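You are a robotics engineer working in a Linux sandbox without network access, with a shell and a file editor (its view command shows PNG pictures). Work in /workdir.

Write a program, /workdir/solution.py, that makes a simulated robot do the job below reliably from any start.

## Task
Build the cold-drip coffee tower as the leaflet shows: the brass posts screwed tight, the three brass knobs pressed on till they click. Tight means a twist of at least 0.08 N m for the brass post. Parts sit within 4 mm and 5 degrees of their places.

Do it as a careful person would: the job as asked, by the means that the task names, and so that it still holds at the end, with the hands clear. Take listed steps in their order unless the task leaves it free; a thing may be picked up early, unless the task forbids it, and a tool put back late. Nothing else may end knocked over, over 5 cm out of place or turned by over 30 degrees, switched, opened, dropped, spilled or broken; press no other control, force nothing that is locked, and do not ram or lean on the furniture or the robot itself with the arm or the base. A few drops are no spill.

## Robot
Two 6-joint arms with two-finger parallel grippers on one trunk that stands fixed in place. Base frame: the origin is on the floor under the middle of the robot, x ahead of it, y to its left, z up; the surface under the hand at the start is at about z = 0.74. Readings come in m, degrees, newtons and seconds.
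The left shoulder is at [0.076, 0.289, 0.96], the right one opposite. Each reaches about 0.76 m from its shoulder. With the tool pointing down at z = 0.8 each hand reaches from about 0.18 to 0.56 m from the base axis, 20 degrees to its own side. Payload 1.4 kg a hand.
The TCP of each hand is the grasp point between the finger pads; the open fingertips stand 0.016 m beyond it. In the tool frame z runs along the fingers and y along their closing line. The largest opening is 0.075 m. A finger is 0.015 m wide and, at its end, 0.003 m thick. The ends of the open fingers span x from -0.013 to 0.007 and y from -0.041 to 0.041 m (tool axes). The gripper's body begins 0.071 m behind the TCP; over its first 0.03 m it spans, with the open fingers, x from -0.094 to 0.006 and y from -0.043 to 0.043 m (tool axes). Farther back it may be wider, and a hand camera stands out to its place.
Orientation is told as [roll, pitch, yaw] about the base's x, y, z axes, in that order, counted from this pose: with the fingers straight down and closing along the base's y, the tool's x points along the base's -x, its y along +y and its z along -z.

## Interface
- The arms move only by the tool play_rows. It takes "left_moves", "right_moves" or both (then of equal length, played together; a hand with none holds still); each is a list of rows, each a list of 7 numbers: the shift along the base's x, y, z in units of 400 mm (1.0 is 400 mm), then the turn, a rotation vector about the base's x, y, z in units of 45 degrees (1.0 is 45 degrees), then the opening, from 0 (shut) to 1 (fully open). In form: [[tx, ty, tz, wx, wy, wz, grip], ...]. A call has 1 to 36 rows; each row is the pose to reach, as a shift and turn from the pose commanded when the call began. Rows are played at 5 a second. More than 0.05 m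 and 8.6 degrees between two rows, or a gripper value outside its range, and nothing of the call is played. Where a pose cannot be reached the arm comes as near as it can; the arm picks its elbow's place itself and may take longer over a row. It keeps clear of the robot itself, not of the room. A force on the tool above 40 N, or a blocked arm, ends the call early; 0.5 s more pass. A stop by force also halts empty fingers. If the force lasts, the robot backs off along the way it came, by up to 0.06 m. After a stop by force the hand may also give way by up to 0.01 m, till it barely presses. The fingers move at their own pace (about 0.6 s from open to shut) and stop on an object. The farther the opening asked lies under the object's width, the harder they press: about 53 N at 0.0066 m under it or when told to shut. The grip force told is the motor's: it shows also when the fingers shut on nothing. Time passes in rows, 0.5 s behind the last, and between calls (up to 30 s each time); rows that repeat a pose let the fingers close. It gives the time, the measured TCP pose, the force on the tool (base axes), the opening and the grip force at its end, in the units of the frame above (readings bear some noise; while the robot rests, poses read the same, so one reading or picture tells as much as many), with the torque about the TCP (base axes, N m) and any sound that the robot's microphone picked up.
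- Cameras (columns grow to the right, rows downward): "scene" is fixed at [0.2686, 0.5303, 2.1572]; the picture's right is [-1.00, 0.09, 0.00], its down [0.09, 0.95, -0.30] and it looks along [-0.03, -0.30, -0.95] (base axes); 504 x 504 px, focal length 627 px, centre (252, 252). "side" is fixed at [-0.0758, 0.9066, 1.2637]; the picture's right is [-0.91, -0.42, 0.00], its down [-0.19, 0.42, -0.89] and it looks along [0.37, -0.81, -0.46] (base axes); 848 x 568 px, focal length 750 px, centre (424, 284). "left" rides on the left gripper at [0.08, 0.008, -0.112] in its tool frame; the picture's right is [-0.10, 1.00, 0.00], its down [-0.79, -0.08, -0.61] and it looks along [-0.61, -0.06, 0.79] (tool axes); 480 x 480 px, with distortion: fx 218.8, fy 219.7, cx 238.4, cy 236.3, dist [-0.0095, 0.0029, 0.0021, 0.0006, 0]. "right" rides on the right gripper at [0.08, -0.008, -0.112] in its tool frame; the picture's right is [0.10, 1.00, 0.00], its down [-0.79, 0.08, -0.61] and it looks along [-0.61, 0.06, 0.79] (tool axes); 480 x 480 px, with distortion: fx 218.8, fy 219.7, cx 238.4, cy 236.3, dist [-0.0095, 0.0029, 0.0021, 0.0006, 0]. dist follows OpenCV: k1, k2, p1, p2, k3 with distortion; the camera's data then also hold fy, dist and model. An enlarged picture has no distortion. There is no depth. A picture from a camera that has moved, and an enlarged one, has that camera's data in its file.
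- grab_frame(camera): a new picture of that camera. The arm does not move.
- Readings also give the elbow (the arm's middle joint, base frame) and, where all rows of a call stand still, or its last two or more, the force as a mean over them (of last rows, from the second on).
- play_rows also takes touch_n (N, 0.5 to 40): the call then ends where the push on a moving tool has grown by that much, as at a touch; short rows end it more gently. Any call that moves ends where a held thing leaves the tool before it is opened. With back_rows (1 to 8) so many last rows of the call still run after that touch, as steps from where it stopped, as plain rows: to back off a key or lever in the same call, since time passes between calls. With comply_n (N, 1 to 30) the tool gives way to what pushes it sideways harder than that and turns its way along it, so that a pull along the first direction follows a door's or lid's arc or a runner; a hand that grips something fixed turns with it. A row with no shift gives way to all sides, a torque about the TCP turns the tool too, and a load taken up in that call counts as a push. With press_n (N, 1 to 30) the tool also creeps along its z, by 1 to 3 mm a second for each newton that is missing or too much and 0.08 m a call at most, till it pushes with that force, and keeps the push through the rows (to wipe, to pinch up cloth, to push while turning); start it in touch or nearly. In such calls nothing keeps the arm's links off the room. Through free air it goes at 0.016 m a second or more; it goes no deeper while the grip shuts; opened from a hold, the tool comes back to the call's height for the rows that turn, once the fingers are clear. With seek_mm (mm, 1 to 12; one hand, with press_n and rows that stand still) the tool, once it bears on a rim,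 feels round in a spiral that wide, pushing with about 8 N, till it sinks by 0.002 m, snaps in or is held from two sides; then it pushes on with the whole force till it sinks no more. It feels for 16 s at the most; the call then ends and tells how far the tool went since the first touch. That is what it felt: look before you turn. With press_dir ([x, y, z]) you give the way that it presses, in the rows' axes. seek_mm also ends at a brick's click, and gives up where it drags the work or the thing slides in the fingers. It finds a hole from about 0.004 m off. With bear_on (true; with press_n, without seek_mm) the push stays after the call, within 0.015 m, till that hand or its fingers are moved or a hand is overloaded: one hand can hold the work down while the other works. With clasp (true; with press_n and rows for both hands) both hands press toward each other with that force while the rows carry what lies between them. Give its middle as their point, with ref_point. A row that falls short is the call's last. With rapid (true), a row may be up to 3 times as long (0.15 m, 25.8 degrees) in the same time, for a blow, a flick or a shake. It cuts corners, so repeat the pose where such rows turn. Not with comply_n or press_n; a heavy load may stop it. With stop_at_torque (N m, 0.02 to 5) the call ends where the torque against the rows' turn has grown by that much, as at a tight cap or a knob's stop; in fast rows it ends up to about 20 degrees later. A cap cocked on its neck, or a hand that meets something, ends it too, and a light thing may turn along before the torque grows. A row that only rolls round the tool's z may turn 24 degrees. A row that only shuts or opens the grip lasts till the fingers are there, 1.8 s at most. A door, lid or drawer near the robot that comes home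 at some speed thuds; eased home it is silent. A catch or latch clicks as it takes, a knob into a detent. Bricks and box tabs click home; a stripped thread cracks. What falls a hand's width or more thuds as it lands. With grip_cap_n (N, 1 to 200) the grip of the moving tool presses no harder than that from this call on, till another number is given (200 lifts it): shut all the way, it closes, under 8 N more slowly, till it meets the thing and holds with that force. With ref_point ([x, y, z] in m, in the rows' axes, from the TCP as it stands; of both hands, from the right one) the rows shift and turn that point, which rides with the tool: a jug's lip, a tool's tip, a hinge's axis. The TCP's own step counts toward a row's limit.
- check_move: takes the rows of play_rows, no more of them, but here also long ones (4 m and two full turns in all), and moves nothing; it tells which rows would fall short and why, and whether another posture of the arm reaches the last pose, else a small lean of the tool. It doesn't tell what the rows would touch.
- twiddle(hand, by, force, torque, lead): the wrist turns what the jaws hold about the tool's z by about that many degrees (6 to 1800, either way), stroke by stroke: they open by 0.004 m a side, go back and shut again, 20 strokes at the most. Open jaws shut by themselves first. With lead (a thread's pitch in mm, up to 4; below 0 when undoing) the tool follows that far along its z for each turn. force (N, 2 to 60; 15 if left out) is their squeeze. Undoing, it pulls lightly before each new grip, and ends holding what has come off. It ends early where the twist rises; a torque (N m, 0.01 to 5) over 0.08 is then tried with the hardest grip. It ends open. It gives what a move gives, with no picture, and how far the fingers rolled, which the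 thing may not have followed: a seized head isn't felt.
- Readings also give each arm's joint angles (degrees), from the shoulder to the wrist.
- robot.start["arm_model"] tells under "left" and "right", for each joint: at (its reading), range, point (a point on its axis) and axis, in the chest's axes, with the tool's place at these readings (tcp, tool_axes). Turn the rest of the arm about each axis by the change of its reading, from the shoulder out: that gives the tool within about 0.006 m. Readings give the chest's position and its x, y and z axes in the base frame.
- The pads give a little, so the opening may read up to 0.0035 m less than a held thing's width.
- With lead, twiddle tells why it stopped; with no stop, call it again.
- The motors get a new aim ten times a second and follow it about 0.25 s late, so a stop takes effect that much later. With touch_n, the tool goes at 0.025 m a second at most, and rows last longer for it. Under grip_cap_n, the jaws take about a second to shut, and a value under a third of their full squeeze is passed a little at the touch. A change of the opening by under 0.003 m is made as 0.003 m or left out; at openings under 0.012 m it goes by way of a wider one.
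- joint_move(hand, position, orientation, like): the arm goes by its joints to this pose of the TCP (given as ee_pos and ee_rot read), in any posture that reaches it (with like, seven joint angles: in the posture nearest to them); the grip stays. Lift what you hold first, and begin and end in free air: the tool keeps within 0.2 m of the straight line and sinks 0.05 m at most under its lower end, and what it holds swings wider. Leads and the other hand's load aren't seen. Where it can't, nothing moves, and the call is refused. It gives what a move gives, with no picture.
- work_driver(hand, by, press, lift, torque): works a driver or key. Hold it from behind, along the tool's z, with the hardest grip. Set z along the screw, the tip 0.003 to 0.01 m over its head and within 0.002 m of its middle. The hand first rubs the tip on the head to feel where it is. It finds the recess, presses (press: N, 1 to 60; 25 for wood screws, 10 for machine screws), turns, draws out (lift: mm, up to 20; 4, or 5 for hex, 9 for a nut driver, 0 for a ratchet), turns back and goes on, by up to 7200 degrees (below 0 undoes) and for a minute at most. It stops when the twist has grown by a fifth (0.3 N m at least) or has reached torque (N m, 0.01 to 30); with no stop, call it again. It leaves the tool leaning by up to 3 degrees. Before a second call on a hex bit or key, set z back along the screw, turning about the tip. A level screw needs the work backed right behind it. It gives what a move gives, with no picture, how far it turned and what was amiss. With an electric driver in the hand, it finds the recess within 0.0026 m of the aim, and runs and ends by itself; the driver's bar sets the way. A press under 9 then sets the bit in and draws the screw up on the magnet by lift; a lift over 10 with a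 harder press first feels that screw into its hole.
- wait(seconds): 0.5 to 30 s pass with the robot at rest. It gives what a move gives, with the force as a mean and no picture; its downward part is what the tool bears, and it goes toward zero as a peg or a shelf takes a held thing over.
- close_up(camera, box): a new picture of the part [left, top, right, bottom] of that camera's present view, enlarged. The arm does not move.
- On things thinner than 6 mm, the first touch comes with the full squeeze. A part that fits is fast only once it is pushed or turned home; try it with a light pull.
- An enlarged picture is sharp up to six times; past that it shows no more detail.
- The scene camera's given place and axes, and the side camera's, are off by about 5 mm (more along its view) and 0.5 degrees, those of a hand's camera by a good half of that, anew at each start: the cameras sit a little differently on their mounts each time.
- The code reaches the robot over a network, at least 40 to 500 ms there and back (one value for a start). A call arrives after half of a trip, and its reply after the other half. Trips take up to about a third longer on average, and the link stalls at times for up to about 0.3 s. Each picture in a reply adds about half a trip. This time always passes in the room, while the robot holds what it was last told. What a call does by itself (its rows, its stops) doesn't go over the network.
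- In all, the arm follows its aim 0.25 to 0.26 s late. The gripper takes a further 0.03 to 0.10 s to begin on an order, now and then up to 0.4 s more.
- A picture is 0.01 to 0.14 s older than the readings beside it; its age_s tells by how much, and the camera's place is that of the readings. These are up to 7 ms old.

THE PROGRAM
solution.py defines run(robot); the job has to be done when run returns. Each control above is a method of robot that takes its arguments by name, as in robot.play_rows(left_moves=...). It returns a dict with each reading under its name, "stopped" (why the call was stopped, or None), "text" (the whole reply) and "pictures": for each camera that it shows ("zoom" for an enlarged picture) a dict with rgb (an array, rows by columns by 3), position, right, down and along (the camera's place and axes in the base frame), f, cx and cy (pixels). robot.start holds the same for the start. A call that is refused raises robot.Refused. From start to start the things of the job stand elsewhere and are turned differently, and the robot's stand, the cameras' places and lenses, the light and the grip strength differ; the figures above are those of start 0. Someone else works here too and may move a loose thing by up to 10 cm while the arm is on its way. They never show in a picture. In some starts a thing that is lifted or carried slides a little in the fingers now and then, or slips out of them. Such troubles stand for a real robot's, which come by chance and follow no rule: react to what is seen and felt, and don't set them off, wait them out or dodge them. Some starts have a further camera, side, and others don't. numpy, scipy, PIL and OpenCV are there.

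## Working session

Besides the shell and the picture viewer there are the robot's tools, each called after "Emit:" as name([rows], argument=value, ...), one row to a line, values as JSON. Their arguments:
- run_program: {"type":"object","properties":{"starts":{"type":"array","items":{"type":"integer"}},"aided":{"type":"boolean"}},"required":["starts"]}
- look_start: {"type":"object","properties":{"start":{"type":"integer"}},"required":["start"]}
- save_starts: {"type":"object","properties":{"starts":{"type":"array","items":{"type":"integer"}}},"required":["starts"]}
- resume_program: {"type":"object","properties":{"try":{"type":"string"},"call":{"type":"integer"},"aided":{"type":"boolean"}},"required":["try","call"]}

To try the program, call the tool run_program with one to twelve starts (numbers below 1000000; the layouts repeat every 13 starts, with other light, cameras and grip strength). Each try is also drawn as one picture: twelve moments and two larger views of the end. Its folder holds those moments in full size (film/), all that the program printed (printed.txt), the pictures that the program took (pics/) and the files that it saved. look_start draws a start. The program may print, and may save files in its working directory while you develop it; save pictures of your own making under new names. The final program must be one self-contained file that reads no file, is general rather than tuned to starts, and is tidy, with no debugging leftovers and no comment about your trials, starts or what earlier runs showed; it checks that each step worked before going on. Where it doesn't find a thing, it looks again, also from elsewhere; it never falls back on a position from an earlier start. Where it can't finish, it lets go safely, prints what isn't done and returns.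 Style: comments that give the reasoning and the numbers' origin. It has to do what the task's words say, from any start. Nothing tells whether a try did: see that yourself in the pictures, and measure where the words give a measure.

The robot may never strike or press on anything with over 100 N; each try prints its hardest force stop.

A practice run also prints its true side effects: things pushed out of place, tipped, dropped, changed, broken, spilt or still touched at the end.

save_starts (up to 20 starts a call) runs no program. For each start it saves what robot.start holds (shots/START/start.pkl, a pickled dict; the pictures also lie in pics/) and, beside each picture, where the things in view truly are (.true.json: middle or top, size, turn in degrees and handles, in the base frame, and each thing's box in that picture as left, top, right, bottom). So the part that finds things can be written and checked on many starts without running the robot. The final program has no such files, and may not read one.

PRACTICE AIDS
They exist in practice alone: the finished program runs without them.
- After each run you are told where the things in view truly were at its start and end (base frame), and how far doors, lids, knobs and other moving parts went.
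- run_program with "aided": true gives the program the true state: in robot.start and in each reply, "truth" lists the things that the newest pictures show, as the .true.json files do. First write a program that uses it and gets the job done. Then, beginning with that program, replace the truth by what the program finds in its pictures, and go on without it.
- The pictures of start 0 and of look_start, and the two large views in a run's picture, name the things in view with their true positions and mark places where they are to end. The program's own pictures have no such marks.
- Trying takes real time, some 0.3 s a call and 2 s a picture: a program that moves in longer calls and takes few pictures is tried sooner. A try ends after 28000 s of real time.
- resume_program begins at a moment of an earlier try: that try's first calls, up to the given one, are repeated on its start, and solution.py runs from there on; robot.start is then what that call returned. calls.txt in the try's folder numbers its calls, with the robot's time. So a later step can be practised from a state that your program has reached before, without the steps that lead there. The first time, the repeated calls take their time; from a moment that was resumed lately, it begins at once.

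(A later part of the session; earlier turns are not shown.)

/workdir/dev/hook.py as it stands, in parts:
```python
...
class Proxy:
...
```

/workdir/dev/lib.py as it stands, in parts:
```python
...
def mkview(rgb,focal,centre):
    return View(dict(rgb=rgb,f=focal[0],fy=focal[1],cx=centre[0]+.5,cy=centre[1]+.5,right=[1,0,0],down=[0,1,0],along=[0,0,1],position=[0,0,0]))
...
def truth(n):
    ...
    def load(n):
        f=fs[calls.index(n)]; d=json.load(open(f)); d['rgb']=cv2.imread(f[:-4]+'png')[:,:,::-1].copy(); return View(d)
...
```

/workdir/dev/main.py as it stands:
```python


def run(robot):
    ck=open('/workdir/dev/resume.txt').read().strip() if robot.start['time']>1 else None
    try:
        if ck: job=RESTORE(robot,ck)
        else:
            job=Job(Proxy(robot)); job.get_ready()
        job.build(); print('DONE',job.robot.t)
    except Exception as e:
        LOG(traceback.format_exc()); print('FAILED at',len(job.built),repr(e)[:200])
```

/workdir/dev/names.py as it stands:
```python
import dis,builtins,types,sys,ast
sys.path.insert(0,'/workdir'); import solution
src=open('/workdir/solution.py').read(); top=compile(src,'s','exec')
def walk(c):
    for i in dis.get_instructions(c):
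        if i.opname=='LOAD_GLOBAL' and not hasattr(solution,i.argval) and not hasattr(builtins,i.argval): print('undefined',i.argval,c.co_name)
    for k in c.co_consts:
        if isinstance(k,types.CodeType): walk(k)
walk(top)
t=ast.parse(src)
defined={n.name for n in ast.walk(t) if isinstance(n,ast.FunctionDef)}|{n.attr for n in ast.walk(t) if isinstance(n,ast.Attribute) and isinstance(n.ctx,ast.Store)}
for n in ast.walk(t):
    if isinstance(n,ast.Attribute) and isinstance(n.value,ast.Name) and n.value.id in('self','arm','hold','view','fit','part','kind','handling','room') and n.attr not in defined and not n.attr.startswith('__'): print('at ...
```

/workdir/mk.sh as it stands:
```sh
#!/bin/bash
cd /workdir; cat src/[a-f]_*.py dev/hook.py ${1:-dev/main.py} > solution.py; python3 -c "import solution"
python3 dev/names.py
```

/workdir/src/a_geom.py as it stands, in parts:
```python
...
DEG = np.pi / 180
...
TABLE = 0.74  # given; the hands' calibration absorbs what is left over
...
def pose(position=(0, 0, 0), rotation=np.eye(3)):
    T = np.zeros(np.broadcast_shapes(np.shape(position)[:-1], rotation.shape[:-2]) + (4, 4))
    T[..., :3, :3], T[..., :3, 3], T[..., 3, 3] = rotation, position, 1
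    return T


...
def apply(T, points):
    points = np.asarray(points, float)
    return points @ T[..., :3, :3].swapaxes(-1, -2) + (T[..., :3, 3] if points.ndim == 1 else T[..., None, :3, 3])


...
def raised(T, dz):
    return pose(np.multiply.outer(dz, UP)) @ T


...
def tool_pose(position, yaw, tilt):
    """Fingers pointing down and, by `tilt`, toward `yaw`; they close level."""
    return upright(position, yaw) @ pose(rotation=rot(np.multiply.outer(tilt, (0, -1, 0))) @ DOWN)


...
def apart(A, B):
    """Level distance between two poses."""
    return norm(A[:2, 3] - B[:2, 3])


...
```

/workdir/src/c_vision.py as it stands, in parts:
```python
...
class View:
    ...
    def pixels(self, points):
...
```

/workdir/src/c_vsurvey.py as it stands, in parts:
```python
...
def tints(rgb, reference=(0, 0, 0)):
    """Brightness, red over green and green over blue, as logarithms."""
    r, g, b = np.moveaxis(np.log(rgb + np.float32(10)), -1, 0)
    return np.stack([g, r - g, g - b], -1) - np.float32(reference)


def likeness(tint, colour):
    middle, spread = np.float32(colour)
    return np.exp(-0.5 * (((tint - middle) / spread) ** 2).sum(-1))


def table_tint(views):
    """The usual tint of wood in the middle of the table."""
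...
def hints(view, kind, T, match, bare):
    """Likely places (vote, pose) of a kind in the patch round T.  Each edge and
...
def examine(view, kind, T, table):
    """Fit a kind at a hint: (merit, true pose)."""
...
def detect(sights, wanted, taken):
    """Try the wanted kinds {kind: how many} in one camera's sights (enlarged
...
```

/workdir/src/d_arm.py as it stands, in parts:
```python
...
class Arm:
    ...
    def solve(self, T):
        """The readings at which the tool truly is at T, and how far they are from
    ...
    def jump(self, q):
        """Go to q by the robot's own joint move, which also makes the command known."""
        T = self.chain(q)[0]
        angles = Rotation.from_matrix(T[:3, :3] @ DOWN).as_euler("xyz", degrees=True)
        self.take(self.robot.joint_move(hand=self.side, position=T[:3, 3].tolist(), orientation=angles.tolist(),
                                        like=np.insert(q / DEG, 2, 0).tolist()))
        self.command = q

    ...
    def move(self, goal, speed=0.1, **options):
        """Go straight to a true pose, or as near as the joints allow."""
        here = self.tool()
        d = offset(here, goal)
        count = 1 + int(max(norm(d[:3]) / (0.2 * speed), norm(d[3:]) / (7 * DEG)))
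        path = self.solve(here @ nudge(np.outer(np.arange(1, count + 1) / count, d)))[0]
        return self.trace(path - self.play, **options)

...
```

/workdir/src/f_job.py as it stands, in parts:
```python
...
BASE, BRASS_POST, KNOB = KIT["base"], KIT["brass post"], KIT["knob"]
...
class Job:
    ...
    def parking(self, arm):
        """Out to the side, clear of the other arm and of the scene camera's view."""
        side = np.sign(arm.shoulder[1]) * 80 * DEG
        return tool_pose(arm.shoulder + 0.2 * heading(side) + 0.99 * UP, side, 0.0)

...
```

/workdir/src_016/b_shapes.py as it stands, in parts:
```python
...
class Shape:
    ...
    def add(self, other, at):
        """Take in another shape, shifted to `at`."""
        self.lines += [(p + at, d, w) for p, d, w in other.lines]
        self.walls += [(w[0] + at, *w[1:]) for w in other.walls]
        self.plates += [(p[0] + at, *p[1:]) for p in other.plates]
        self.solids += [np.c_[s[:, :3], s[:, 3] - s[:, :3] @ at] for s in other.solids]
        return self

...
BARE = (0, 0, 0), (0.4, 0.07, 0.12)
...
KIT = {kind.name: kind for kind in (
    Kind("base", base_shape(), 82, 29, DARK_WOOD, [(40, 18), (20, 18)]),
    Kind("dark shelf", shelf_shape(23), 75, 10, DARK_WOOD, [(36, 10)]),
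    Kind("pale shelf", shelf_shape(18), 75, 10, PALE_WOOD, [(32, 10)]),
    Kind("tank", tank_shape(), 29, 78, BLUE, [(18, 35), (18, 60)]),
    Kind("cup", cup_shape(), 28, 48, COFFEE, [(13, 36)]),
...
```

```bash
cd /workdir; cat runs/017_start44/printed.txt | cut -c1-300 | head; grep -n -B6 -A1 "left the tool" runs/015_start*/log.txt | cut -c1-220 | head -24; grep -h "!!" runs/017_start4[46]/log.txt | cut -c1-200 | grep -v HEARD; grep -h "PICK" runs/017_start44/log.txt | cut -c1-100
```

```text
DONE 1273.2
runs/015_start1/log.txt-64-[104 168] travel left [449.66 320.26 898.8 ] gap 30.0 slack 51.97430694311334
runs/015_start1/log.txt-65-[106 192] locate brass post 0.73 158 [-0.56 -1.02 -0.76  0.2   0.02  0.  ]
runs/015_start1/log.txt-66-[108 194]   settle 0.9049160289967421
runs/015_start1/log.txt-67-[109 196]   gripped F [-0.2  0.7  0.5] M [-0.04 -0.1   0.02] w 14.0 g 57
runs/015_start1/log.txt-68-[110 198]   lifted F [ 1.1  0.2 -2.5] M [-0.02 -0.05  0.03] w 14.0 g 57
runs/015_start1/log.txt-69-[110 198] travel left [387.67 105.63 903.98] gap 30.0 slack 51.5293451444654
runs/015_start1/log.txt:70:[111 201] !! STOPPED play_rows stopped in row 5 (left hand): the held thing left the tool; the commanded pose is now the measured one
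runs/015_start1/log.txt:71:[111 201] !! KEY stopped in row 5 (left hand) the held thing left the tool; the commanded pose is now the measured one
runs/015_start1/log.txt-72-[111 201] Traceback (most recent call last):
--
runs/015_start1/log.txt-80-    goal = self.insert(arm, tip, at)
runs/015_start1/log.txt-81-  File "solution.py", line 1570, in insert
runs/015_start1/log.txt-82-    self.travel(arm, raised(self.base @ seat @ inv(H), self.approach(kind, tip)))
runs/015_start1/log.txt-83-    ~~~~~~~~~~~^^^^^^^^^^^^^^^^^^^^^^^^^^^^^^^^^^^^^^^^^^^^^^^^^^^^^^^^^^^^^^^^^^
runs/015_start1/log.txt-84-  File "solution.py", line 1122, in travel
runs/015_start1/log.txt-85-    raise Trouble(f"the {arm.side} arm stopped: {arm.reply['stopped']}")
runs/015_start1/log.txt:86:<run_path>.Trouble: the left arm stopped: stopped in row 5 (left hand): the held thing left the tool; the commanded pose is now the measured one
runs/015_start1/log.txt-87-
[490 762] !! LOST the dark shelf is not where it was
[382 666] !! LOST the carafe is not where it was
[104 154] PICK brass post right cost 0.33 tilt 30 tip 66 [470.21 105.6  754.  ]
[301 407] PICK brass post left cost 0.16 tilt 23 tip 66 [474.17 212.48 754.  ]
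[379 559] PICK brass post left cost 0.18 tilt 23 tip 52 [471.73 157.83 754.  ]
[464 721] PICK carafe right cost 0.79 tilt 30 tip 33 [ 656.9  -226.79  740.  ]
[488 754] PICK dark shelf right cost 0.73 tilt 38 tip 2 [613.1  21.2 740. ]
[546 804] PICK dark shelf left cost 1.15 tilt 45 tip 2 [648.87  91.27 740.  ]
[575 852] PICK cup right cost 0.15 tilt 23 tip 30 [ 507.52 -252.91  740.  ]
[601 890] PICK screen right cost 0.12 tilt 15 tip 7 [ 449.18 -339.41  740.  ]
[632 924] PICK black post right cost 0.30 tilt 23 tip 50 [414.41 107.48 754.  ]
[658 955] PICK black post left cost 0.29 tilt 30 tip 50 [416.5  213.69 754.  ]
[685 993] PICK black post right cost 0.27 tilt 30 tip 50 [415.88 159.85 754.  ]
[717 1040] PICK pale shelf left cost 0.70 tilt 30 tip 2 [586.31 270.8  740.  ]
[750 1087] PICK knob right cost 0.22 tilt 23 tip 5 [ 411.33 -220.44  740.  ]
[781 1130] PICK knob right cost 0.22 tilt 23 tip 5 [ 388.54 -298.84  740.  ]
[808 1164] PICK knob right cost 0.17 tilt 23 tip 5 [ 632.42 -299.08  740.  ]
[838 1201] PICK tank right cost 0.40 tilt 30 tip 52 [ 639.28 -451.2   740.  ]
[862 1233] PICK lid right cost 0.29 tilt 30 tip 16 [ 471.19 -469.85  740.  ]
```

View /workdir/runs/017_start44/film.png

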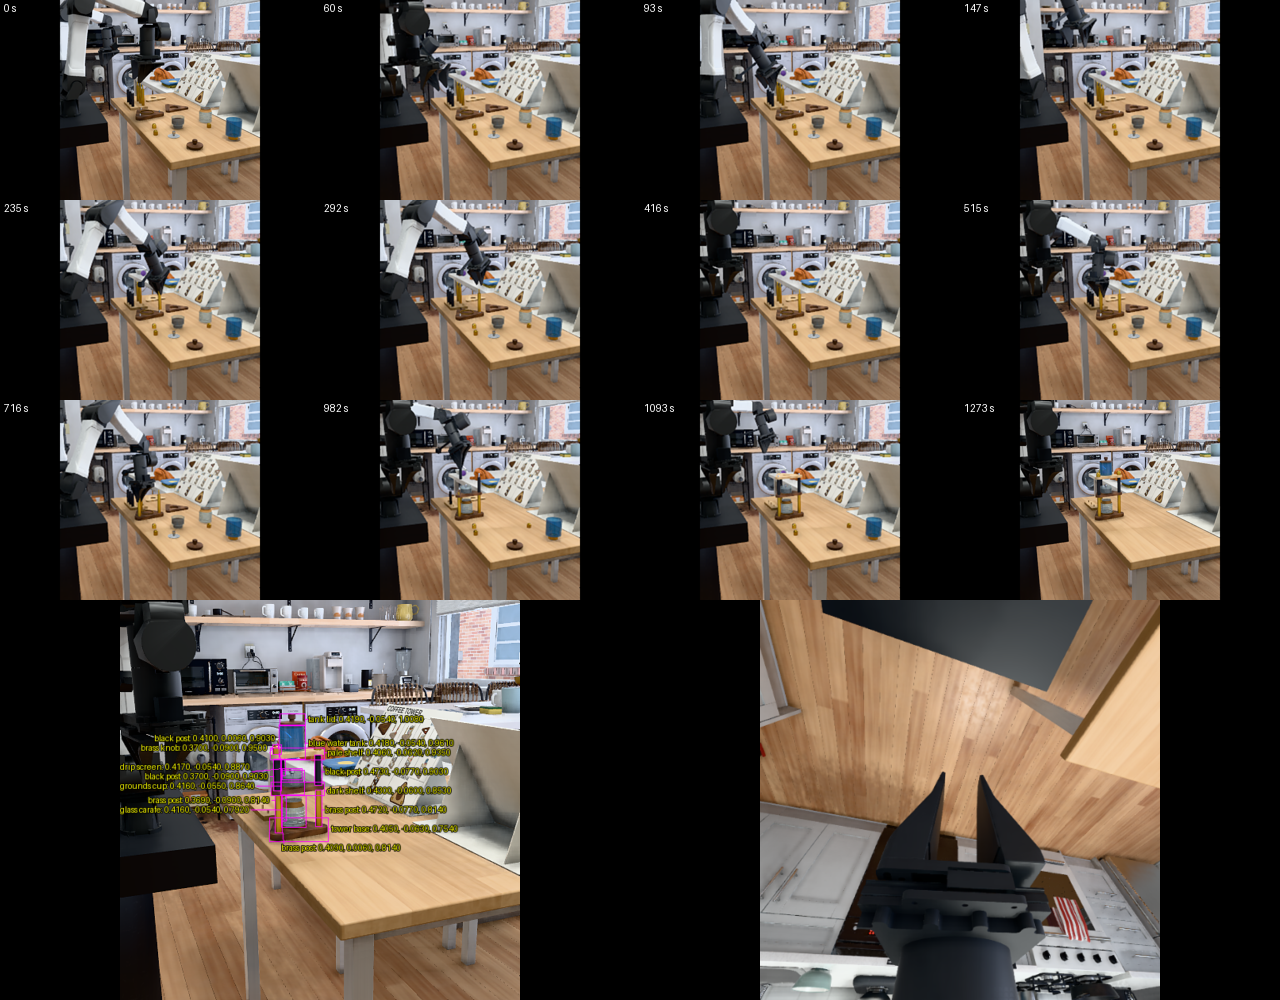

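```bash
cd /workdir; cat > dev/m_short.py <<'E'


def run(robot):
    job=Job(Proxy(robot))
    for arm in job.arms: arm.jump(arm.solve(job.parking(arm))[0])
    arm=job.arms[1]
    T=tool_pose(np.array([.2,-.15,.95]),0.,0.); arm.jump(arm.solve(T)[0])
    for dz in(-.07,-.1,-.12,-.1,-.05):
        arm.move(raised(T,dz)); r=arm.reply
        print(dz,(arm.command-arm.q)/DEG if arm.command is not None else None,r['stopped'],[k for k in r if 'right' in k or 'left' not in k][-3:],r['text'][:330].split('\ntime')[0])
E
./mk.sh dev/m_short.py
```

```text
attr? fit any 974
```

Emit:
run_program(starts=[4])

```text
start 4: the program ran to its end; ended at 11 s after 8 calls; force stops 0; side effects: none; picture: runs/021_start4/film.png
truly, at the start (base frame, m): tower base middle [0.41, -0.037, 0.754], turned 9.0 degrees; black post middle [0.385, 0.211, 0.799], turned -113.0 degrees; black post middle [0.365, 0.163, 0.799], turned -113.0 degrees; black post middle [0.345, 0.115, 0.799], turned -113.0 degrees; dark shelf middle [0.605, 0.134, 0.745], turned -74.0 degrees; pale shelf middle [0.598, 0.325, 0.745], turned 95.0 degrees; glass carafe middle [0.579, -0.439, 0.774], turned 22.0 degrees; grounds cup middle [0.484, -0.19, 0.764], turned -79.0 degrees; drip screen middle [0.612, -0.166, 0.75], turned 146.0 degrees; blue water tank middle [0.544, -0.289, 0.779], turned -135.0 degrees; tank lid middle [0.425, -0.291, 0.755], turned -19.0 degrees; brass post middle [0.437, 0.189, 0.81], turned -113.0 degrees; brass knob middle [0.586, -0.027, 0.75], turned 61.0 degrees; brass post middle [0.417, 0.141, 0.81], turned -113.0 degrees; brass knob middle [0.452, -0.436, 0.75], turned 18.0 degrees; brass post middle [0.397, 0.093, 0.81], turned -113.0 degrees
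truly, at the end (base frame, m): tower base middle [0.41, -0.037, 0.754], turned 9.0 degrees; black post middle [0.385, 0.211, 0.799], turned -113.0 degrees; black post middle [0.365, 0.163, 0.799], turned -113.0 degrees; black post middle [0.345, 0.115, 0.799], turned -113.0 degrees; dark shelf middle [0.605, 0.134, 0.745], turned -74.0 degrees; pale shelf middle [0.598, 0.325, 0.745], turned 95.0 degrees; glass carafe middle [0.579, -0.439, 0.774], turned 22.0 degrees; grounds cup middle [0.484, -0.19, 0.764], turned -79.0 degrees; drip screen middle [0.612, -0.166, 0.75], turned 146.0 degrees; blue water tank middle [0.544, -0.289, 0.779], turned -135.0 degrees; tank lid middle [0.425, -0.291, 0.755], turned -19.0 degrees; brass post middle [0.437, 0.189, 0.81], turned -113.0 degrees; brass knob middle [0.586, -0.027, 0.75], turned 61.0 degrees; brass post middle [0.417, 0.141, 0.81], turned -113.0 degrees; brass knob middle [0.452, -0.436, 0.75], turned 18.0 degrees; brass post middle [0.397, 0.093, 0.81], turned -113.0 degrees
-0.07 [ 0.5   0.36  0.48 -0.12  0.61  0.44] None ['chest position', 'chest axes', 'pictures'] time: 6.4
left_ee_pos: [0.0949, 0.5023, 0.9934]
left_ee_rot: [0.5, -1.6, 79.7]
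left_wrist_force: [1.2, 0.9, 0.4]
left_moment: [0.09, 0.02, -0.05]
left_width: 0.075
left_grip_force: 0.0
left_joint angles: [-79.8, -6.4, 0.0, 107.4, 77.4, 90.5, -0.1]
left_elbow: [0.0581, 0.2909, 1.222]
right_ee_pos: [0.2035, -0.1465, 0.8822]
right_
-0.1 [ 0.2   0.84  0.24 -0.38  0.35 -0.01] None ['chest position', 'chest axes', 'pictures'] time: 7.4
left_ee_pos: [0.0949, 0.5023, 0.9934]
left_ee_rot: [0.5, -1.6, 79.7]
left_wrist_force: [-0.5, 1.5, 1.2]
left_moment: [0.04, 0.04, -0.05]
left_width: 0.075
left_grip_force: 0.1
left_joint angles: [-79.8, -6.4, 0.0, 107.4, 77.4, 90.5, -0.1]
left_elbow: [0.0581, 0.2909, 1.222]
right_ee_pos: [0.2023, -0.1475, 0.8527]
right
-0.12 [-0.13  0.89  0.29 -0.63 -0.06 -0.1 ] None ['chest position', 'chest axes', 'pictures'] time: 8.5
left_ee_pos: [0.0949, 0.5022, 0.9934]
left_ee_rot: [0.5, -1.6, 79.7]
left_wrist_force: [0.3, 1.4, 1.4]
left_moment: [0.1, 0.01, -0.02]
left_width: 0.075
left_grip_force: 0.0
left_joint angles: [-79.8, -6.4, 0.0, 107.4, 77.4, 90.5, -0.1]
left_elbow: [0.0581, 0.2909, 1.222]
right_ee_pos: [0.2019, -0.1477, 0.8331]
right_e
-0.1 [ 0.03 -0.38 -0.68  0.52 -0.02  0.19] None ['chest position', 'chest axes', 'pictures'] time: 9.3
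left_ee_pos: [0.0949, 0.5022, 0.9934]
left_ee_rot: [0.5, -1.6, 79.7]
left_wrist_force: [-0.1, 0.1, 1.0]
left_moment: [0.04, 0.0, -0.02]
left_width: 0.075
left_grip_force: 0.0
left_joint angles: [-79.8, -6.4, 0.0, 107.4, 77.4, 90.5, -0.1]
left_elbow: [0.0581, 0.2909, 1.222]
right_ee_pos: [0.2037, -0.1483, 0.853]
right_e
-0.05 [-0.08 -0.21 -0.78  0.37 -0.03  0.23] None ['chest position', 'chest axes', 'pictures'] time: 10.6
left_ee_pos: [0.0949, 0.5021, 0.9933]
left_ee_rot: [0.5, -1.6, 79.7]
left_wrist_force: [0.3, 1.6, 0.5]
left_moment: [0.06, 0.04, -0.07]
left_width: 0.075
left_grip_force: 0.0
left_joint angles: [-79.8, -6.4, 0.0, 107.4, 77.4, 90.5, -0.1]
left_elbow: [0.0581, 0.2909, 1.222]
right_ee_pos: [0.202, -0.1487, 0.9035]
right_
```

```bash
cd /workdir; cat > dev/m_short.py <<'E'


def run(robot):
    job=Job(Proxy(robot))
    for arm in job.arms: arm.jump(arm.solve(job.parking(arm))[0])
    arm=job.arms[1]
    T=tool_pose(np.array([.168,-.12,.95]),0.,0.); arm.jump(arm.solve(T)[0]); K=set(arm.reply)
    for dz in(-.04,-.09,-.1,-.04):
        arm.move(raised(T,dz)); r=arm.reply
        print(dz,(arm.command-arm.q)/DEG if arm.command is not None else None,r['stopped'],r['right_ee_pos'],{k:r[k] for k in r if k not in K},[l[:300] for l in r['text'].split('\n') if not l.startswith(('left_','right_','chest','time'))])
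E
./mk.sh dev/m_short.py
```

```text
attr? fit any 974
```

Emit:
run_program(starts=[4])

```text
start 4: the program ran to its end; ended at 10 s after 7 calls; force stops 0; side effects: none; picture: runs/022_start4/film.png
truly, at the start (base frame, m): tower base middle [0.41, -0.037, 0.754], turned 9.0 degrees; black post middle [0.385, 0.211, 0.799], turned -113.0 degrees; black post middle [0.365, 0.163, 0.799], turned -113.0 degrees; black post middle [0.345, 0.115, 0.799], turned -113.0 degrees; dark shelf middle [0.605, 0.134, 0.745], turned -74.0 degrees; pale shelf middle [0.598, 0.325, 0.745], turned 95.0 degrees; glass carafe middle [0.579, -0.439, 0.774], turned 22.0 degrees; grounds cup middle [0.484, -0.19, 0.764], turned -79.0 degrees; drip screen middle [0.612, -0.166, 0.75], turned 146.0 degrees; blue water tank middle [0.544, -0.289, 0.779], turned -135.0 degrees; tank lid middle [0.425, -0.291, 0.755], turned -19.0 degrees; brass post middle [0.437, 0.189, 0.81], turned -113.0 degrees; brass knob middle [0.586, -0.027, 0.75], turned 61.0 degrees; brass post middle [0.417, 0.141, 0.81], turned -113.0 degrees; brass knob middle [0.452, -0.436, 0.75], turned 18.0 degrees; brass post middle [0.397, 0.093, 0.81], turned -113.0 degrees
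truly, at the end (base frame, m): tower base middle [0.41, -0.037, 0.754], turned 9.0 degrees; black post middle [0.385, 0.211, 0.799], turned -113.0 degrees; black post middle [0.365, 0.163, 0.799], turned -113.0 degrees; black post middle [0.345, 0.115, 0.799], turned -113.0 degrees; dark shelf middle [0.605, 0.134, 0.745], turned -74.0 degrees; pale shelf middle [0.598, 0.325, 0.745], turned 95.0 degrees; glass carafe middle [0.579, -0.439, 0.774], turned 22.0 degrees; grounds cup middle [0.484, -0.19, 0.764], turned -79.0 degrees; drip screen middle [0.612, -0.166, 0.75], turned 146.0 degrees; blue water tank middle [0.544, -0.289, 0.779], turned -135.0 degrees; tank lid middle [0.425, -0.291, 0.755], turned -19.0 degrees; brass post middle [0.437, 0.189, 0.81], turned -113.0 degrees; brass knob middle [0.586, -0.027, 0.75], turned 61.0 degrees; brass post middle [0.417, 0.141, 0.81], turned -113.0 degrees; brass knob middle [0.452, -0.436, 0.75], turned 18.0 degrees; brass post middle [0.397, 0.093, 0.81], turned -113.0 degrees
-0.04 [ 0.32  0.28  0.57 -0.39  0.32  0.17] None [0.1703, -0.1166, 0.9125] {"right joints allow a turn about the tool's z of": [60.0, -180.0]} ["right joints allow a turn about the tool's z of: [60.0, -180.0]"]
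-0.09 [ 0.09  2.21  2.77 -4.77  0.15 -0.12] None [0.1694, -0.118, 0.8783] {'right hand out of reach, approached as far as the arm can': "row 3 (row 3: the arm would meet the robot's body; short by 0.018 m and 0.0 degrees)", "right joints allow a turn about the tool's z of": [0.0, -60.0]} ["right hand out of reach, approached as far as the arm can: row 3 (row 3: the arm would meet the robot's body; short by 0.018 m and 0.0 degrees)", "right joints allow a turn about the tool's z of: [0.0, -60.0]"]
-0.1 [-0.1   3.46  4.03 -7.28  0.11  0.07] None [0.1688, -0.1173, 0.8777] {'right hand out of reach, approached as far as the arm can': "row 2 (row 2: the arm would meet the robot's body; short by 0.01 m and 0.0 degrees)", "right joints allow a turn about the tool's z of": [60.0, -180.0]} ["right hand out of reach, approached as far as the arm can: row 2 (row 2: the arm would meet the robot's body; short by 0.01 m and 0.0 degrees)", "right joints allow a turn about the tool's z of: [60.0, -180.0]"]
-0.04 [ 0.16  0.56  4.91 -6.34  0.07 -0.13] None [0.1702, -0.1173, 0.9411] {"right joints allow a turn about the tool's z of": [70.0, -180.0]} ["right joints allow a turn about the tool's z of: [70.0, -180.0]"]
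```

```bash
cd /workdir; ls runs/017_start51/cams*; grep "found" runs/017_start51/log.txt | grep knob | cut -c1-100; cat dev/an18.py; cat > dev/an37.py <<'E'
exec(open('/workdir/dev/lib.py').read())
C=pickle.load(open('runs/017_start51/cams.pkl','rb')); ims=[]
at=np.array([.29,-.17,.75])
for c in C:
    for rgb,f,ce,P,p in c:
        if (abs(p[:,:2]-at[:2]).max(1)<.085).any():
            v=mkview(rgb,f,ce); u=v.pixels(apply(inv(P),at)).astype(int); r=int(.07*f[0]/norm(P[:3,3]-at))
            im=np.pad(rgb,((r,r),(r,r),(0,0)))[u[1]:u[1]+2*r,u[0]:u[0]+2*r]; ims.append(cv2.resize(im[:,:,::-1],(300,300)))
cv2.imwrite('pics/a.png',np.hstack(ims))
E
python3 dev/an37.py
```

```text
runs/017_start51/cams.pkl
runs/017_start51/cams741.pkl
runs/017_start51/cams795.pkl
runs/017_start51/cams849.pkl
runs/017_start51/cams903.pkl
[10 4] found knob [ 522.37 -324.22  740.  ] [(0.64, False)]
[10 4] found knob [ 594.   -106.88  740.  ] [(0.4, False)]
[105 176] found knob [ 587.5 -106.5  740. ] [(0.65, True)]
[105 176] found knob [ 522.38 -324.16  740.  ] [(0.64, False)]
exec(open('/workdir/dev/lib.py').read())
import sys
TRIALS=[]
for n in map(int,sys.argv[1:]):
    full,ts=tiles(n); th=truth(n); t0=time.time()
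    w={k:k.count for k in KIT.values()}; TRIALS=detect([(v,PATCHES[v.uncovered(apply(inv(v.pose),PATCHES))]) for v in ts],w,[]); f=choose(TRIALS,w,[],.33); dt=time.time()-t0
    sh=[T[:2,3] for k,T in f if k.name=='base'][0]-dict(th)['base'][:2,3]
    good=[];extra=[];used=set()
    for k,T in f:
        m=[t[0] for t in TRIALS if t[1] is T][0]
        d,i=min((np.linalg.norm(T[:2,3]-sh-S[:2,3]),i) for i,(name,S) in enumerate(th) if name==k.name)
        if d<.02: good.append((round(m,2),k.name,round(d*1e3))); used.add(i)
        else: extra.append((k.name,round(m,2),T[:2,3].round(2).tolist()))
    riv=sorted([(float(round(t[0],2)),t[2].name,min((apart(t[1],T),k.name) for k,T in f)) for t in TRIALS if all(k is not t[2] or apart(T,t[1])>.01 for k,T in f)],reverse=True)[:3]
    print(n,'%.0fs'%dt,'low',[(float(a),b) for a,b,c in sorted(good)[:3]],'MISSED',[th[i][0] for i in range(len(th)) if i not in used],'extra',[(a,float(b)) for a,b,c in extra],'rivals',[(a,b,round(c[0]*1e3),c[1]) for a,b,c in riv])Traceback (most recent call last):
  File "/workdir/dev/an37.py", line 8, in <module>
    im=np.pad(rgb,((r,r),(r,r),(0,0)))[u[1]:u[1]+2*r,u[0]:u[0]+2*r]; ims.append(cv2.resize(im[:,:,::-1],(300,300)))
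                                                                                ~~~~~~~~~~^^^^^^^^^^^^^^^^^^^^^^^^
cv2.error: OpenCV(4.12.0) /io/opencv/modules/imgproc/src/resize.cpp:4208: error: (-215:Assertion failed) !ssize.empty() in function 'resize'
```

View /workdir/pics/a.png

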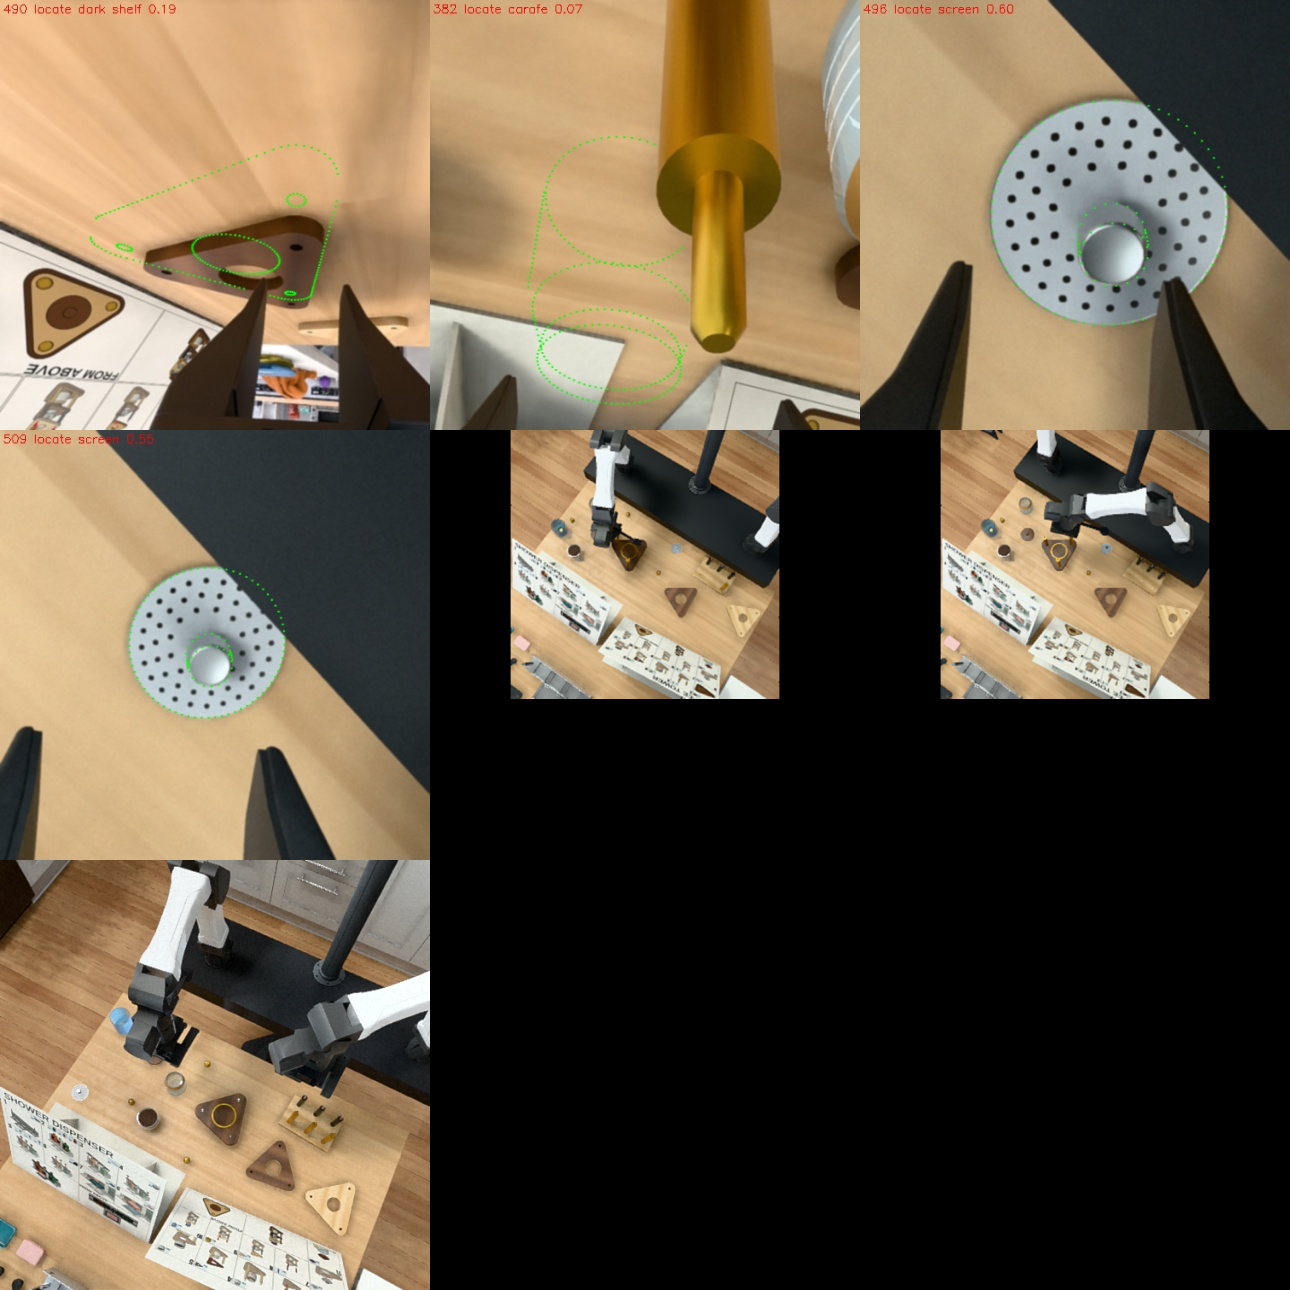

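```bash
cd /workdir; cat > dev/an37.py <<'E'
exec(open('/workdir/dev/lib.py').read())
C=pickle.load(open('runs/017_start51/cams.pkl','rb')); ims=[]
at=np.array([.31,-.17,.75]); kind=KIT['knob']
for c in C:
    S=[]
    for rgb,f,ce,P,p in c:
        v=mkview(rgb,f,ce); v.rgb=rgb; v.pose=P; S.append((v,p))
    table=table_tint([v for v,_ in S])
    for v,p in S:
        if (abs(p[:,:2]-at[:2]).max(1)<.085).any():
            u=v.pixels(apply(inv(v.pose),at)); r=int(.08*v.focal[0]/norm(v.pose[:3,3]-at))
            ims.append(cv2.resize(cv2.getRectSubPix(v.rgb,(2*r,2*r),tuple(map(float,u)))[:,:,::-1],(300,300)))
            t=tints(v.rgb,table)
            for x,y,_ in p:
                for vote,T in hints(v,kind,pose((x,y,TABLE)),likeness(t,kind.colour),likeness(t,BARE)):
                    if apart(T,pose(at))<.08: print(len(ims),vote,T[:3,3]*1e3,examine(v,kind,T,table)[0])
cv2.imwrite('pics/a.png',np.hstack(ims))
E
python3 dev/an37.py
```

```text
1 0.38775083 [ 326. -186.  740.] 0.3009868268290382
```

View /workdir/pics/a.png

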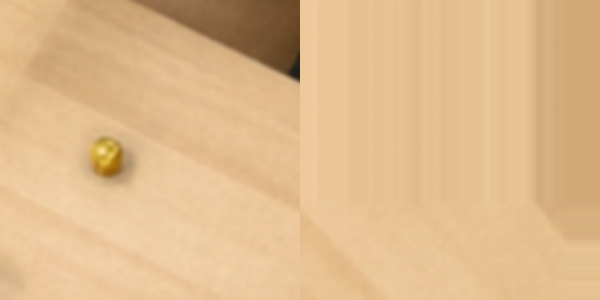

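```bash
cd /workdir; cat > dev/an38.py <<'E'
exec(open('/workdir/dev/lib.py').read())
def loadcams(path):
    out=[]
    for c in pickle.load(open(path,'rb')):
        S=[]
        for rgb,f,ce,P,p in c:
            v=mkview(rgb,f,ce); v.rgb=rgb; v.pose=P; S.append((v,p))
        out.append(S)
    return out
if __name__=='__main__':
  for run in sys.argv[1:]:
    n=int(run.split('start')[1]); C=loadcams(f'runs/{run}/cams.pkl'); th=truth(n); w={k:k.count for k in KIT.values()}
    TR=[(c,*t[:3]) for c,S in enumerate(C) for t in detect(S,w,[])]
    b=max((t for t in TR if t[3] is BASE),key=lambda t:t[1]); sh=b[2][:2,3]-dict(th)['base'][:2,3]; out=[]; used=set()
    for name,S in th:
        m=[0,0,0]
        for i,(c,merit,T,k) in enumerate(TR):
            if k.name==name and norm(T[:2,3]-sh-S[:2,3])<.015: m[c]=max(m[c],merit); used.add(i)
        if m[0]<.45 or max(m[1:])<.45: out.append(f'{name}@{S[0,3]:.2f},{S[1,3]:.2f}:{m[0]:.2f}/{max(m[1:]):.2f}')
    print(n,' '.join(out),'| false',[f'{c}{k.name}@{T[0,3]:.2f},{T[1,3]:.2f}:{m:.2f}' for i,(c,m,T,k) in enumerate(TR) if i not in used and m>.27],flush=True)
E
(python3 dev/an38.py 017_start{39,40,41,42,44} > /tmp/a.txt & python3 dev/an38.py 017_start{46,47,48,50,51} > /tmp/b.txt; wait); cat /tmp/a.txt /tmp/b.txt
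```

```text
39 black post@0.19,0.30:0.72/0.00 black post@0.19,0.25:0.71/0.00 black post@0.18,0.20:0.70/0.00 pale shelf@0.30,0.43:0.72/0.00 carafe@0.24,-0.33:0.59/0.00 lid@0.33,-0.26:0.66/0.00 brass post@0.24,0.30:0.59/0.00 knob@0.33,0.05:0.45/0.65 brass post@0.24,0.25:0.60/0.00 knob@0.19,-0.20:0.40/0.00 brass post@0.24,0.20:0.65/0.00 | false ['0base@0.37,0.19:0.29', '0screen@0.52,0.41:0.28', '0brass post@0.33,0.06:0.28', '0black post@0.14,0.44:0.30', '0black post@0.45,-0.28:0.29', '0black post@0.14,-0.42:0.28', '0knob@0.32,-0.37:0.40', '1screen@0.51,0.42:0.27']
40 black post@0.39,0.28:0.73/0.00 knob@0.58,-0.07:0.39/0.60 | false ['0lid@0.41,0.05:0.41', '0black post@0.54,-0.00:0.31', '0black post@0.54,-0.00:0.31', '0black post@0.56,0.02:0.33', '0carafe@0.76,0.15:0.39', '0carafe@0.75,0.16:0.29', '0carafe@0.74,0.15:0.32', '0carafe@0.38,0.12:0.29', '0knob@0.60,-0.16:0.42', '0knob@0.60,-0.16:0.42', '1brass post@0.45,0.23:0.48', '1knob@0.60,-0.15:0.49', '2screen@0.72,-0.02:0.31', '2screen@0.65,-0.05:0.28', '2knob@0.61,-0.16:0.50', '2knob@0.61,-0.16:0.39']
41 black post@0.35,0.25:0.49/0.00 black post@0.32,0.21:0.48/0.00 carafe@0.34,-0.35:0.62/0.00 screen@0.34,-0.20:0.67/0.00 tank@0.57,-0.25:0.58/0.32 knob@0.29,-0.09:0.35/0.46 | false ['0base@0.56,0.18:0.28', '0cup@0.52,-0.38:0.30', '0brass post@0.34,0.16:0.59', '0brass post@0.35,0.24:0.40', '0brass post@0.38,0.16:0.29', '0black post@0.14,0.46:0.27', '0black post@0.33,0.29:0.36', '0black post@0.23,-0.27:0.27', '0black post@0.31,0.25:0.29', '0black post@0.23,-0.14:0.30', '0knob@0.29,-0.23:0.71']
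42 lid@0.37,-0.27:0.48/0.00 knob@0.50,-0.08:0.36/0.69 | false ['0brass post@0.47,0.28:0.35', '0brass post@0.36,-0.08:0.31', '0black post@0.49,-0.31:0.29', '0carafe@0.76,0.18:0.38', '0carafe@0.37,-0.28:0.39', '0knob@0.38,-0.08:0.40', '1brass post@0.47,0.29:0.33', '1knob@0.38,-0.08:0.67', '2brass post@0.45,0.16:0.42', '2black post@0.39,0.17:0.32', '2knob@0.38,-0.09:0.54']
44 black post@0.39,0.20:0.00/0.68 black post@0.39,0.15:0.22/0.81 black post@0.39,0.10:0.28/0.78 carafe@0.63,-0.23:0.00/0.58 cup@0.48,-0.26:0.00/0.55 tank@0.62,-0.46:0.16/0.55 knob@0.37,-0.30:0.71/0.00 | false ['0base@0.43,-0.05:0.32', '0base@0.46,-0.06:0.33', '0base@0.46,-0.06:0.33', '0dark shelf@0.43,-0.04:0.29', '0dark shelf@0.44,-0.03:0.33', '0dark shelf@0.46,-0.02:0.35', '0lid@0.47,-0.48:0.45', '0lid@0.40,-0.06:0.36', '0lid@0.47,-0.48:0.49', '0screen@0.72,-0.11:0.27', '0brass post@0.46,0.18:0.57', '0brass post@0.46,0.16:0.55', '0brass post@0.46,0.13:0.47', '0brass post@0.45,0.06:0.57', '0brass post@0.50,0.29:0.46', '0black post@0.26,-0.01:0.29', '0carafe@0.39,-0.19:0.37', '0carafe@0.40,-0.14:0.31', '0carafe@0.38,-0.15:0.31', '0knob@0.41,-0.22:0.53', '0knob@0.38,-0.31:0.39', '0knob@0.63,-0.46:0.29', '1screen@0.77,0.35:0.28', '2brass post@0.46,0.14:0.53', '2knob@0.41,-0.22:0.29']
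46 cup@0.27,-0.44:0.59/0.00 knob@0.35,-0.36:0.66/0.41 | false ['0brass post@0.37,-0.34:0.29', '0black post@0.14,-0.42:0.40', '0black post@0.23,-0.00:0.34', '0knob@0.27,-0.35:0.66', '1carafe@0.61,0.07:0.28', '2black post@0.30,0.09:0.48']
47 knob@0.45,-0.14:0.00/0.51 | false ['0lid@0.42,-0.22:0.29', '0brass post@0.46,-0.14:0.66', '0brass post@0.46,-0.13:0.59', '0brass post@0.39,-0.32:0.34', '0brass post@0.39,-0.33:0.33', '0brass post@0.43,0.13:0.27', '0black post@0.44,-0.23:0.38', '0black post@0.42,-0.21:0.31', '0knob@0.38,-0.34:0.64', '1black post@0.46,0.21:0.40', '1knob@0.58,0.22:0.46', '1knob@0.57,0.29:0.43', '1knob@0.50,0.22:0.29', '2knob@0.38,-0.34:0.59']
48 black post@0.40,0.30:0.76/0.00 tank@0.57,-0.31:0.00/0.55 lid@0.48,-0.40:0.41/0.66 knob@0.37,0.01:0.43/0.64 | false ['0screen@0.74,0.25:0.27', '0brass post@0.38,0.01:0.37', '0brass post@0.64,-0.01:0.39', '0brass post@0.46,0.32:0.42', '0brass post@0.46,0.32:0.42', '0black post@0.15,-0.44:0.27', '0black post@0.15,0.44:0.29', '0carafe@0.48,-0.39:0.34', '0knob@0.68,-0.22:0.60', '2brass post@0.43,0.16:0.28', '2carafe@0.72,0.06:0.27']
50 black post@0.34,0.35:0.71/0.29 black post@0.34,0.29:0.65/0.00 tank@0.54,-0.21:0.28/0.54 knob@0.34,0.07:0.36/0.46 brass post@0.40,0.29:0.65/0.00 | false ['0screen@0.54,-0.23:0.27', '0screen@0.75,-0.30:0.27', '0brass post@0.50,0.02:0.31', '0brass post@0.33,-0.02:0.33', '0black post@0.61,0.02:0.36', '0black post@0.57,0.01:0.37', '0black post@0.57,0.01:0.29', '0knob@0.50,0.01:0.36', '0knob@0.50,0.01:0.27', '1black post@0.25,0.04:0.29', '1knob@0.50,0.01:0.37', '1knob@0.50,0.01:0.40', '2knob@0.50,0.00:0.50', '2knob@0.50,0.00:0.50']
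51 black post@0.32,0.20:0.76/0.00 tank@0.33,-0.47:0.55/0.23 knob@0.59,-0.11:0.39/0.65 | false ['0screen@0.68,-0.64:0.31', '0brass post@0.60,-0.10:0.42', '0black post@0.53,-0.24:0.35', '0black post@0.56,-0.26:0.37', '0black post@0.23,-0.04:0.37', '0knob@0.33,-0.18:0.30']
```

```bash
cd /workdir; grep -n "tower\|stroke\|TIGHTEN" runs/017_start41/log.txt | tail -22 | cut -c1-170
```

```text
72:[113 198]   tower 0.80 [-0.07  1.05 -1.29 -0.01 -0.02  0.01]
74:[116 200]   tower 0.79 [ 0.06 -0.4  -1.22 -0.02 -0.05  0.13] close 0.67 [-0.06 -0.38 -1.05]
78:[126 208]   tower 0.79 [ 0.34 -0.14  0.03 -0.07 -0.06  0.07] close 0.83 [-0.02 -0.06 -0.1 ]
82:[133 214]   tower 0.79 [ 0.33  0.27  0.16 -0.05 -0.1   0.02] close 0.84 [ 0.01 -0.   -0.01]
87:[141 220]   tower 0.79 [-0.04  0.24 -1.6   0.03 -0.07  0.05] close 0.84 [-0.05 -0.17 -0.25]
89:[145 224]   tower 0.80 [ 0.11  0.76 -0.33 -0.01 -0.08 -0.11] close 0.83 [ 0.04 -0.17 -0.38]
91:[145 224] TIGHTEN left 29.999999999999996 140.0
93:[147 231]   tower 0.72 [ 4.86 -9.27  6.53 -0.29 -0.23  0.11]
94:[152 236]   tower 0.81 [-5.43  9.93 -2.93  0.33  0.13 -0.13]
95:[159 246]   stroke 140 lag [-0.69  3.16 -1.09  2.31  1.41 -1.1 ] F [-5.2  2.4  3. ] M [-0.21 -0.37  0.04] w 0.0 g 29
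96:[162 250]   tower 0.47 [-7.51  8.57 -4.54  0.06  0.26 -1.63]
97:[169 260]   stroke 280 lag [-0.43  4.16 -0.97  7.71  2.11 -0.57] F [-1.1 -1.8  4. ] M [-0.13 -0.46  0.08] w 0.0 g 29
98:[172 264]   tower 0.32 [-3.95 15.04 -0.81 -0.02 -0.01  3.69]
99:[172 264] !! LOST the tower is not where it was
133:[246 348]   tower 0.14 [11.37 -1.59 -0.48  0.02 -0.03  0.21]
134:[246 348] !! LOST the tower is not where it was
146:    self.sight_tower(arm, at + 0.1 * UP * (kind.name == "carafe"))
148:  File "solution.py", line 1283, in sight_tower
149:    raise Lost("the tower is not where it was")
150:<run_path>.Lost: the tower is not where it was
```

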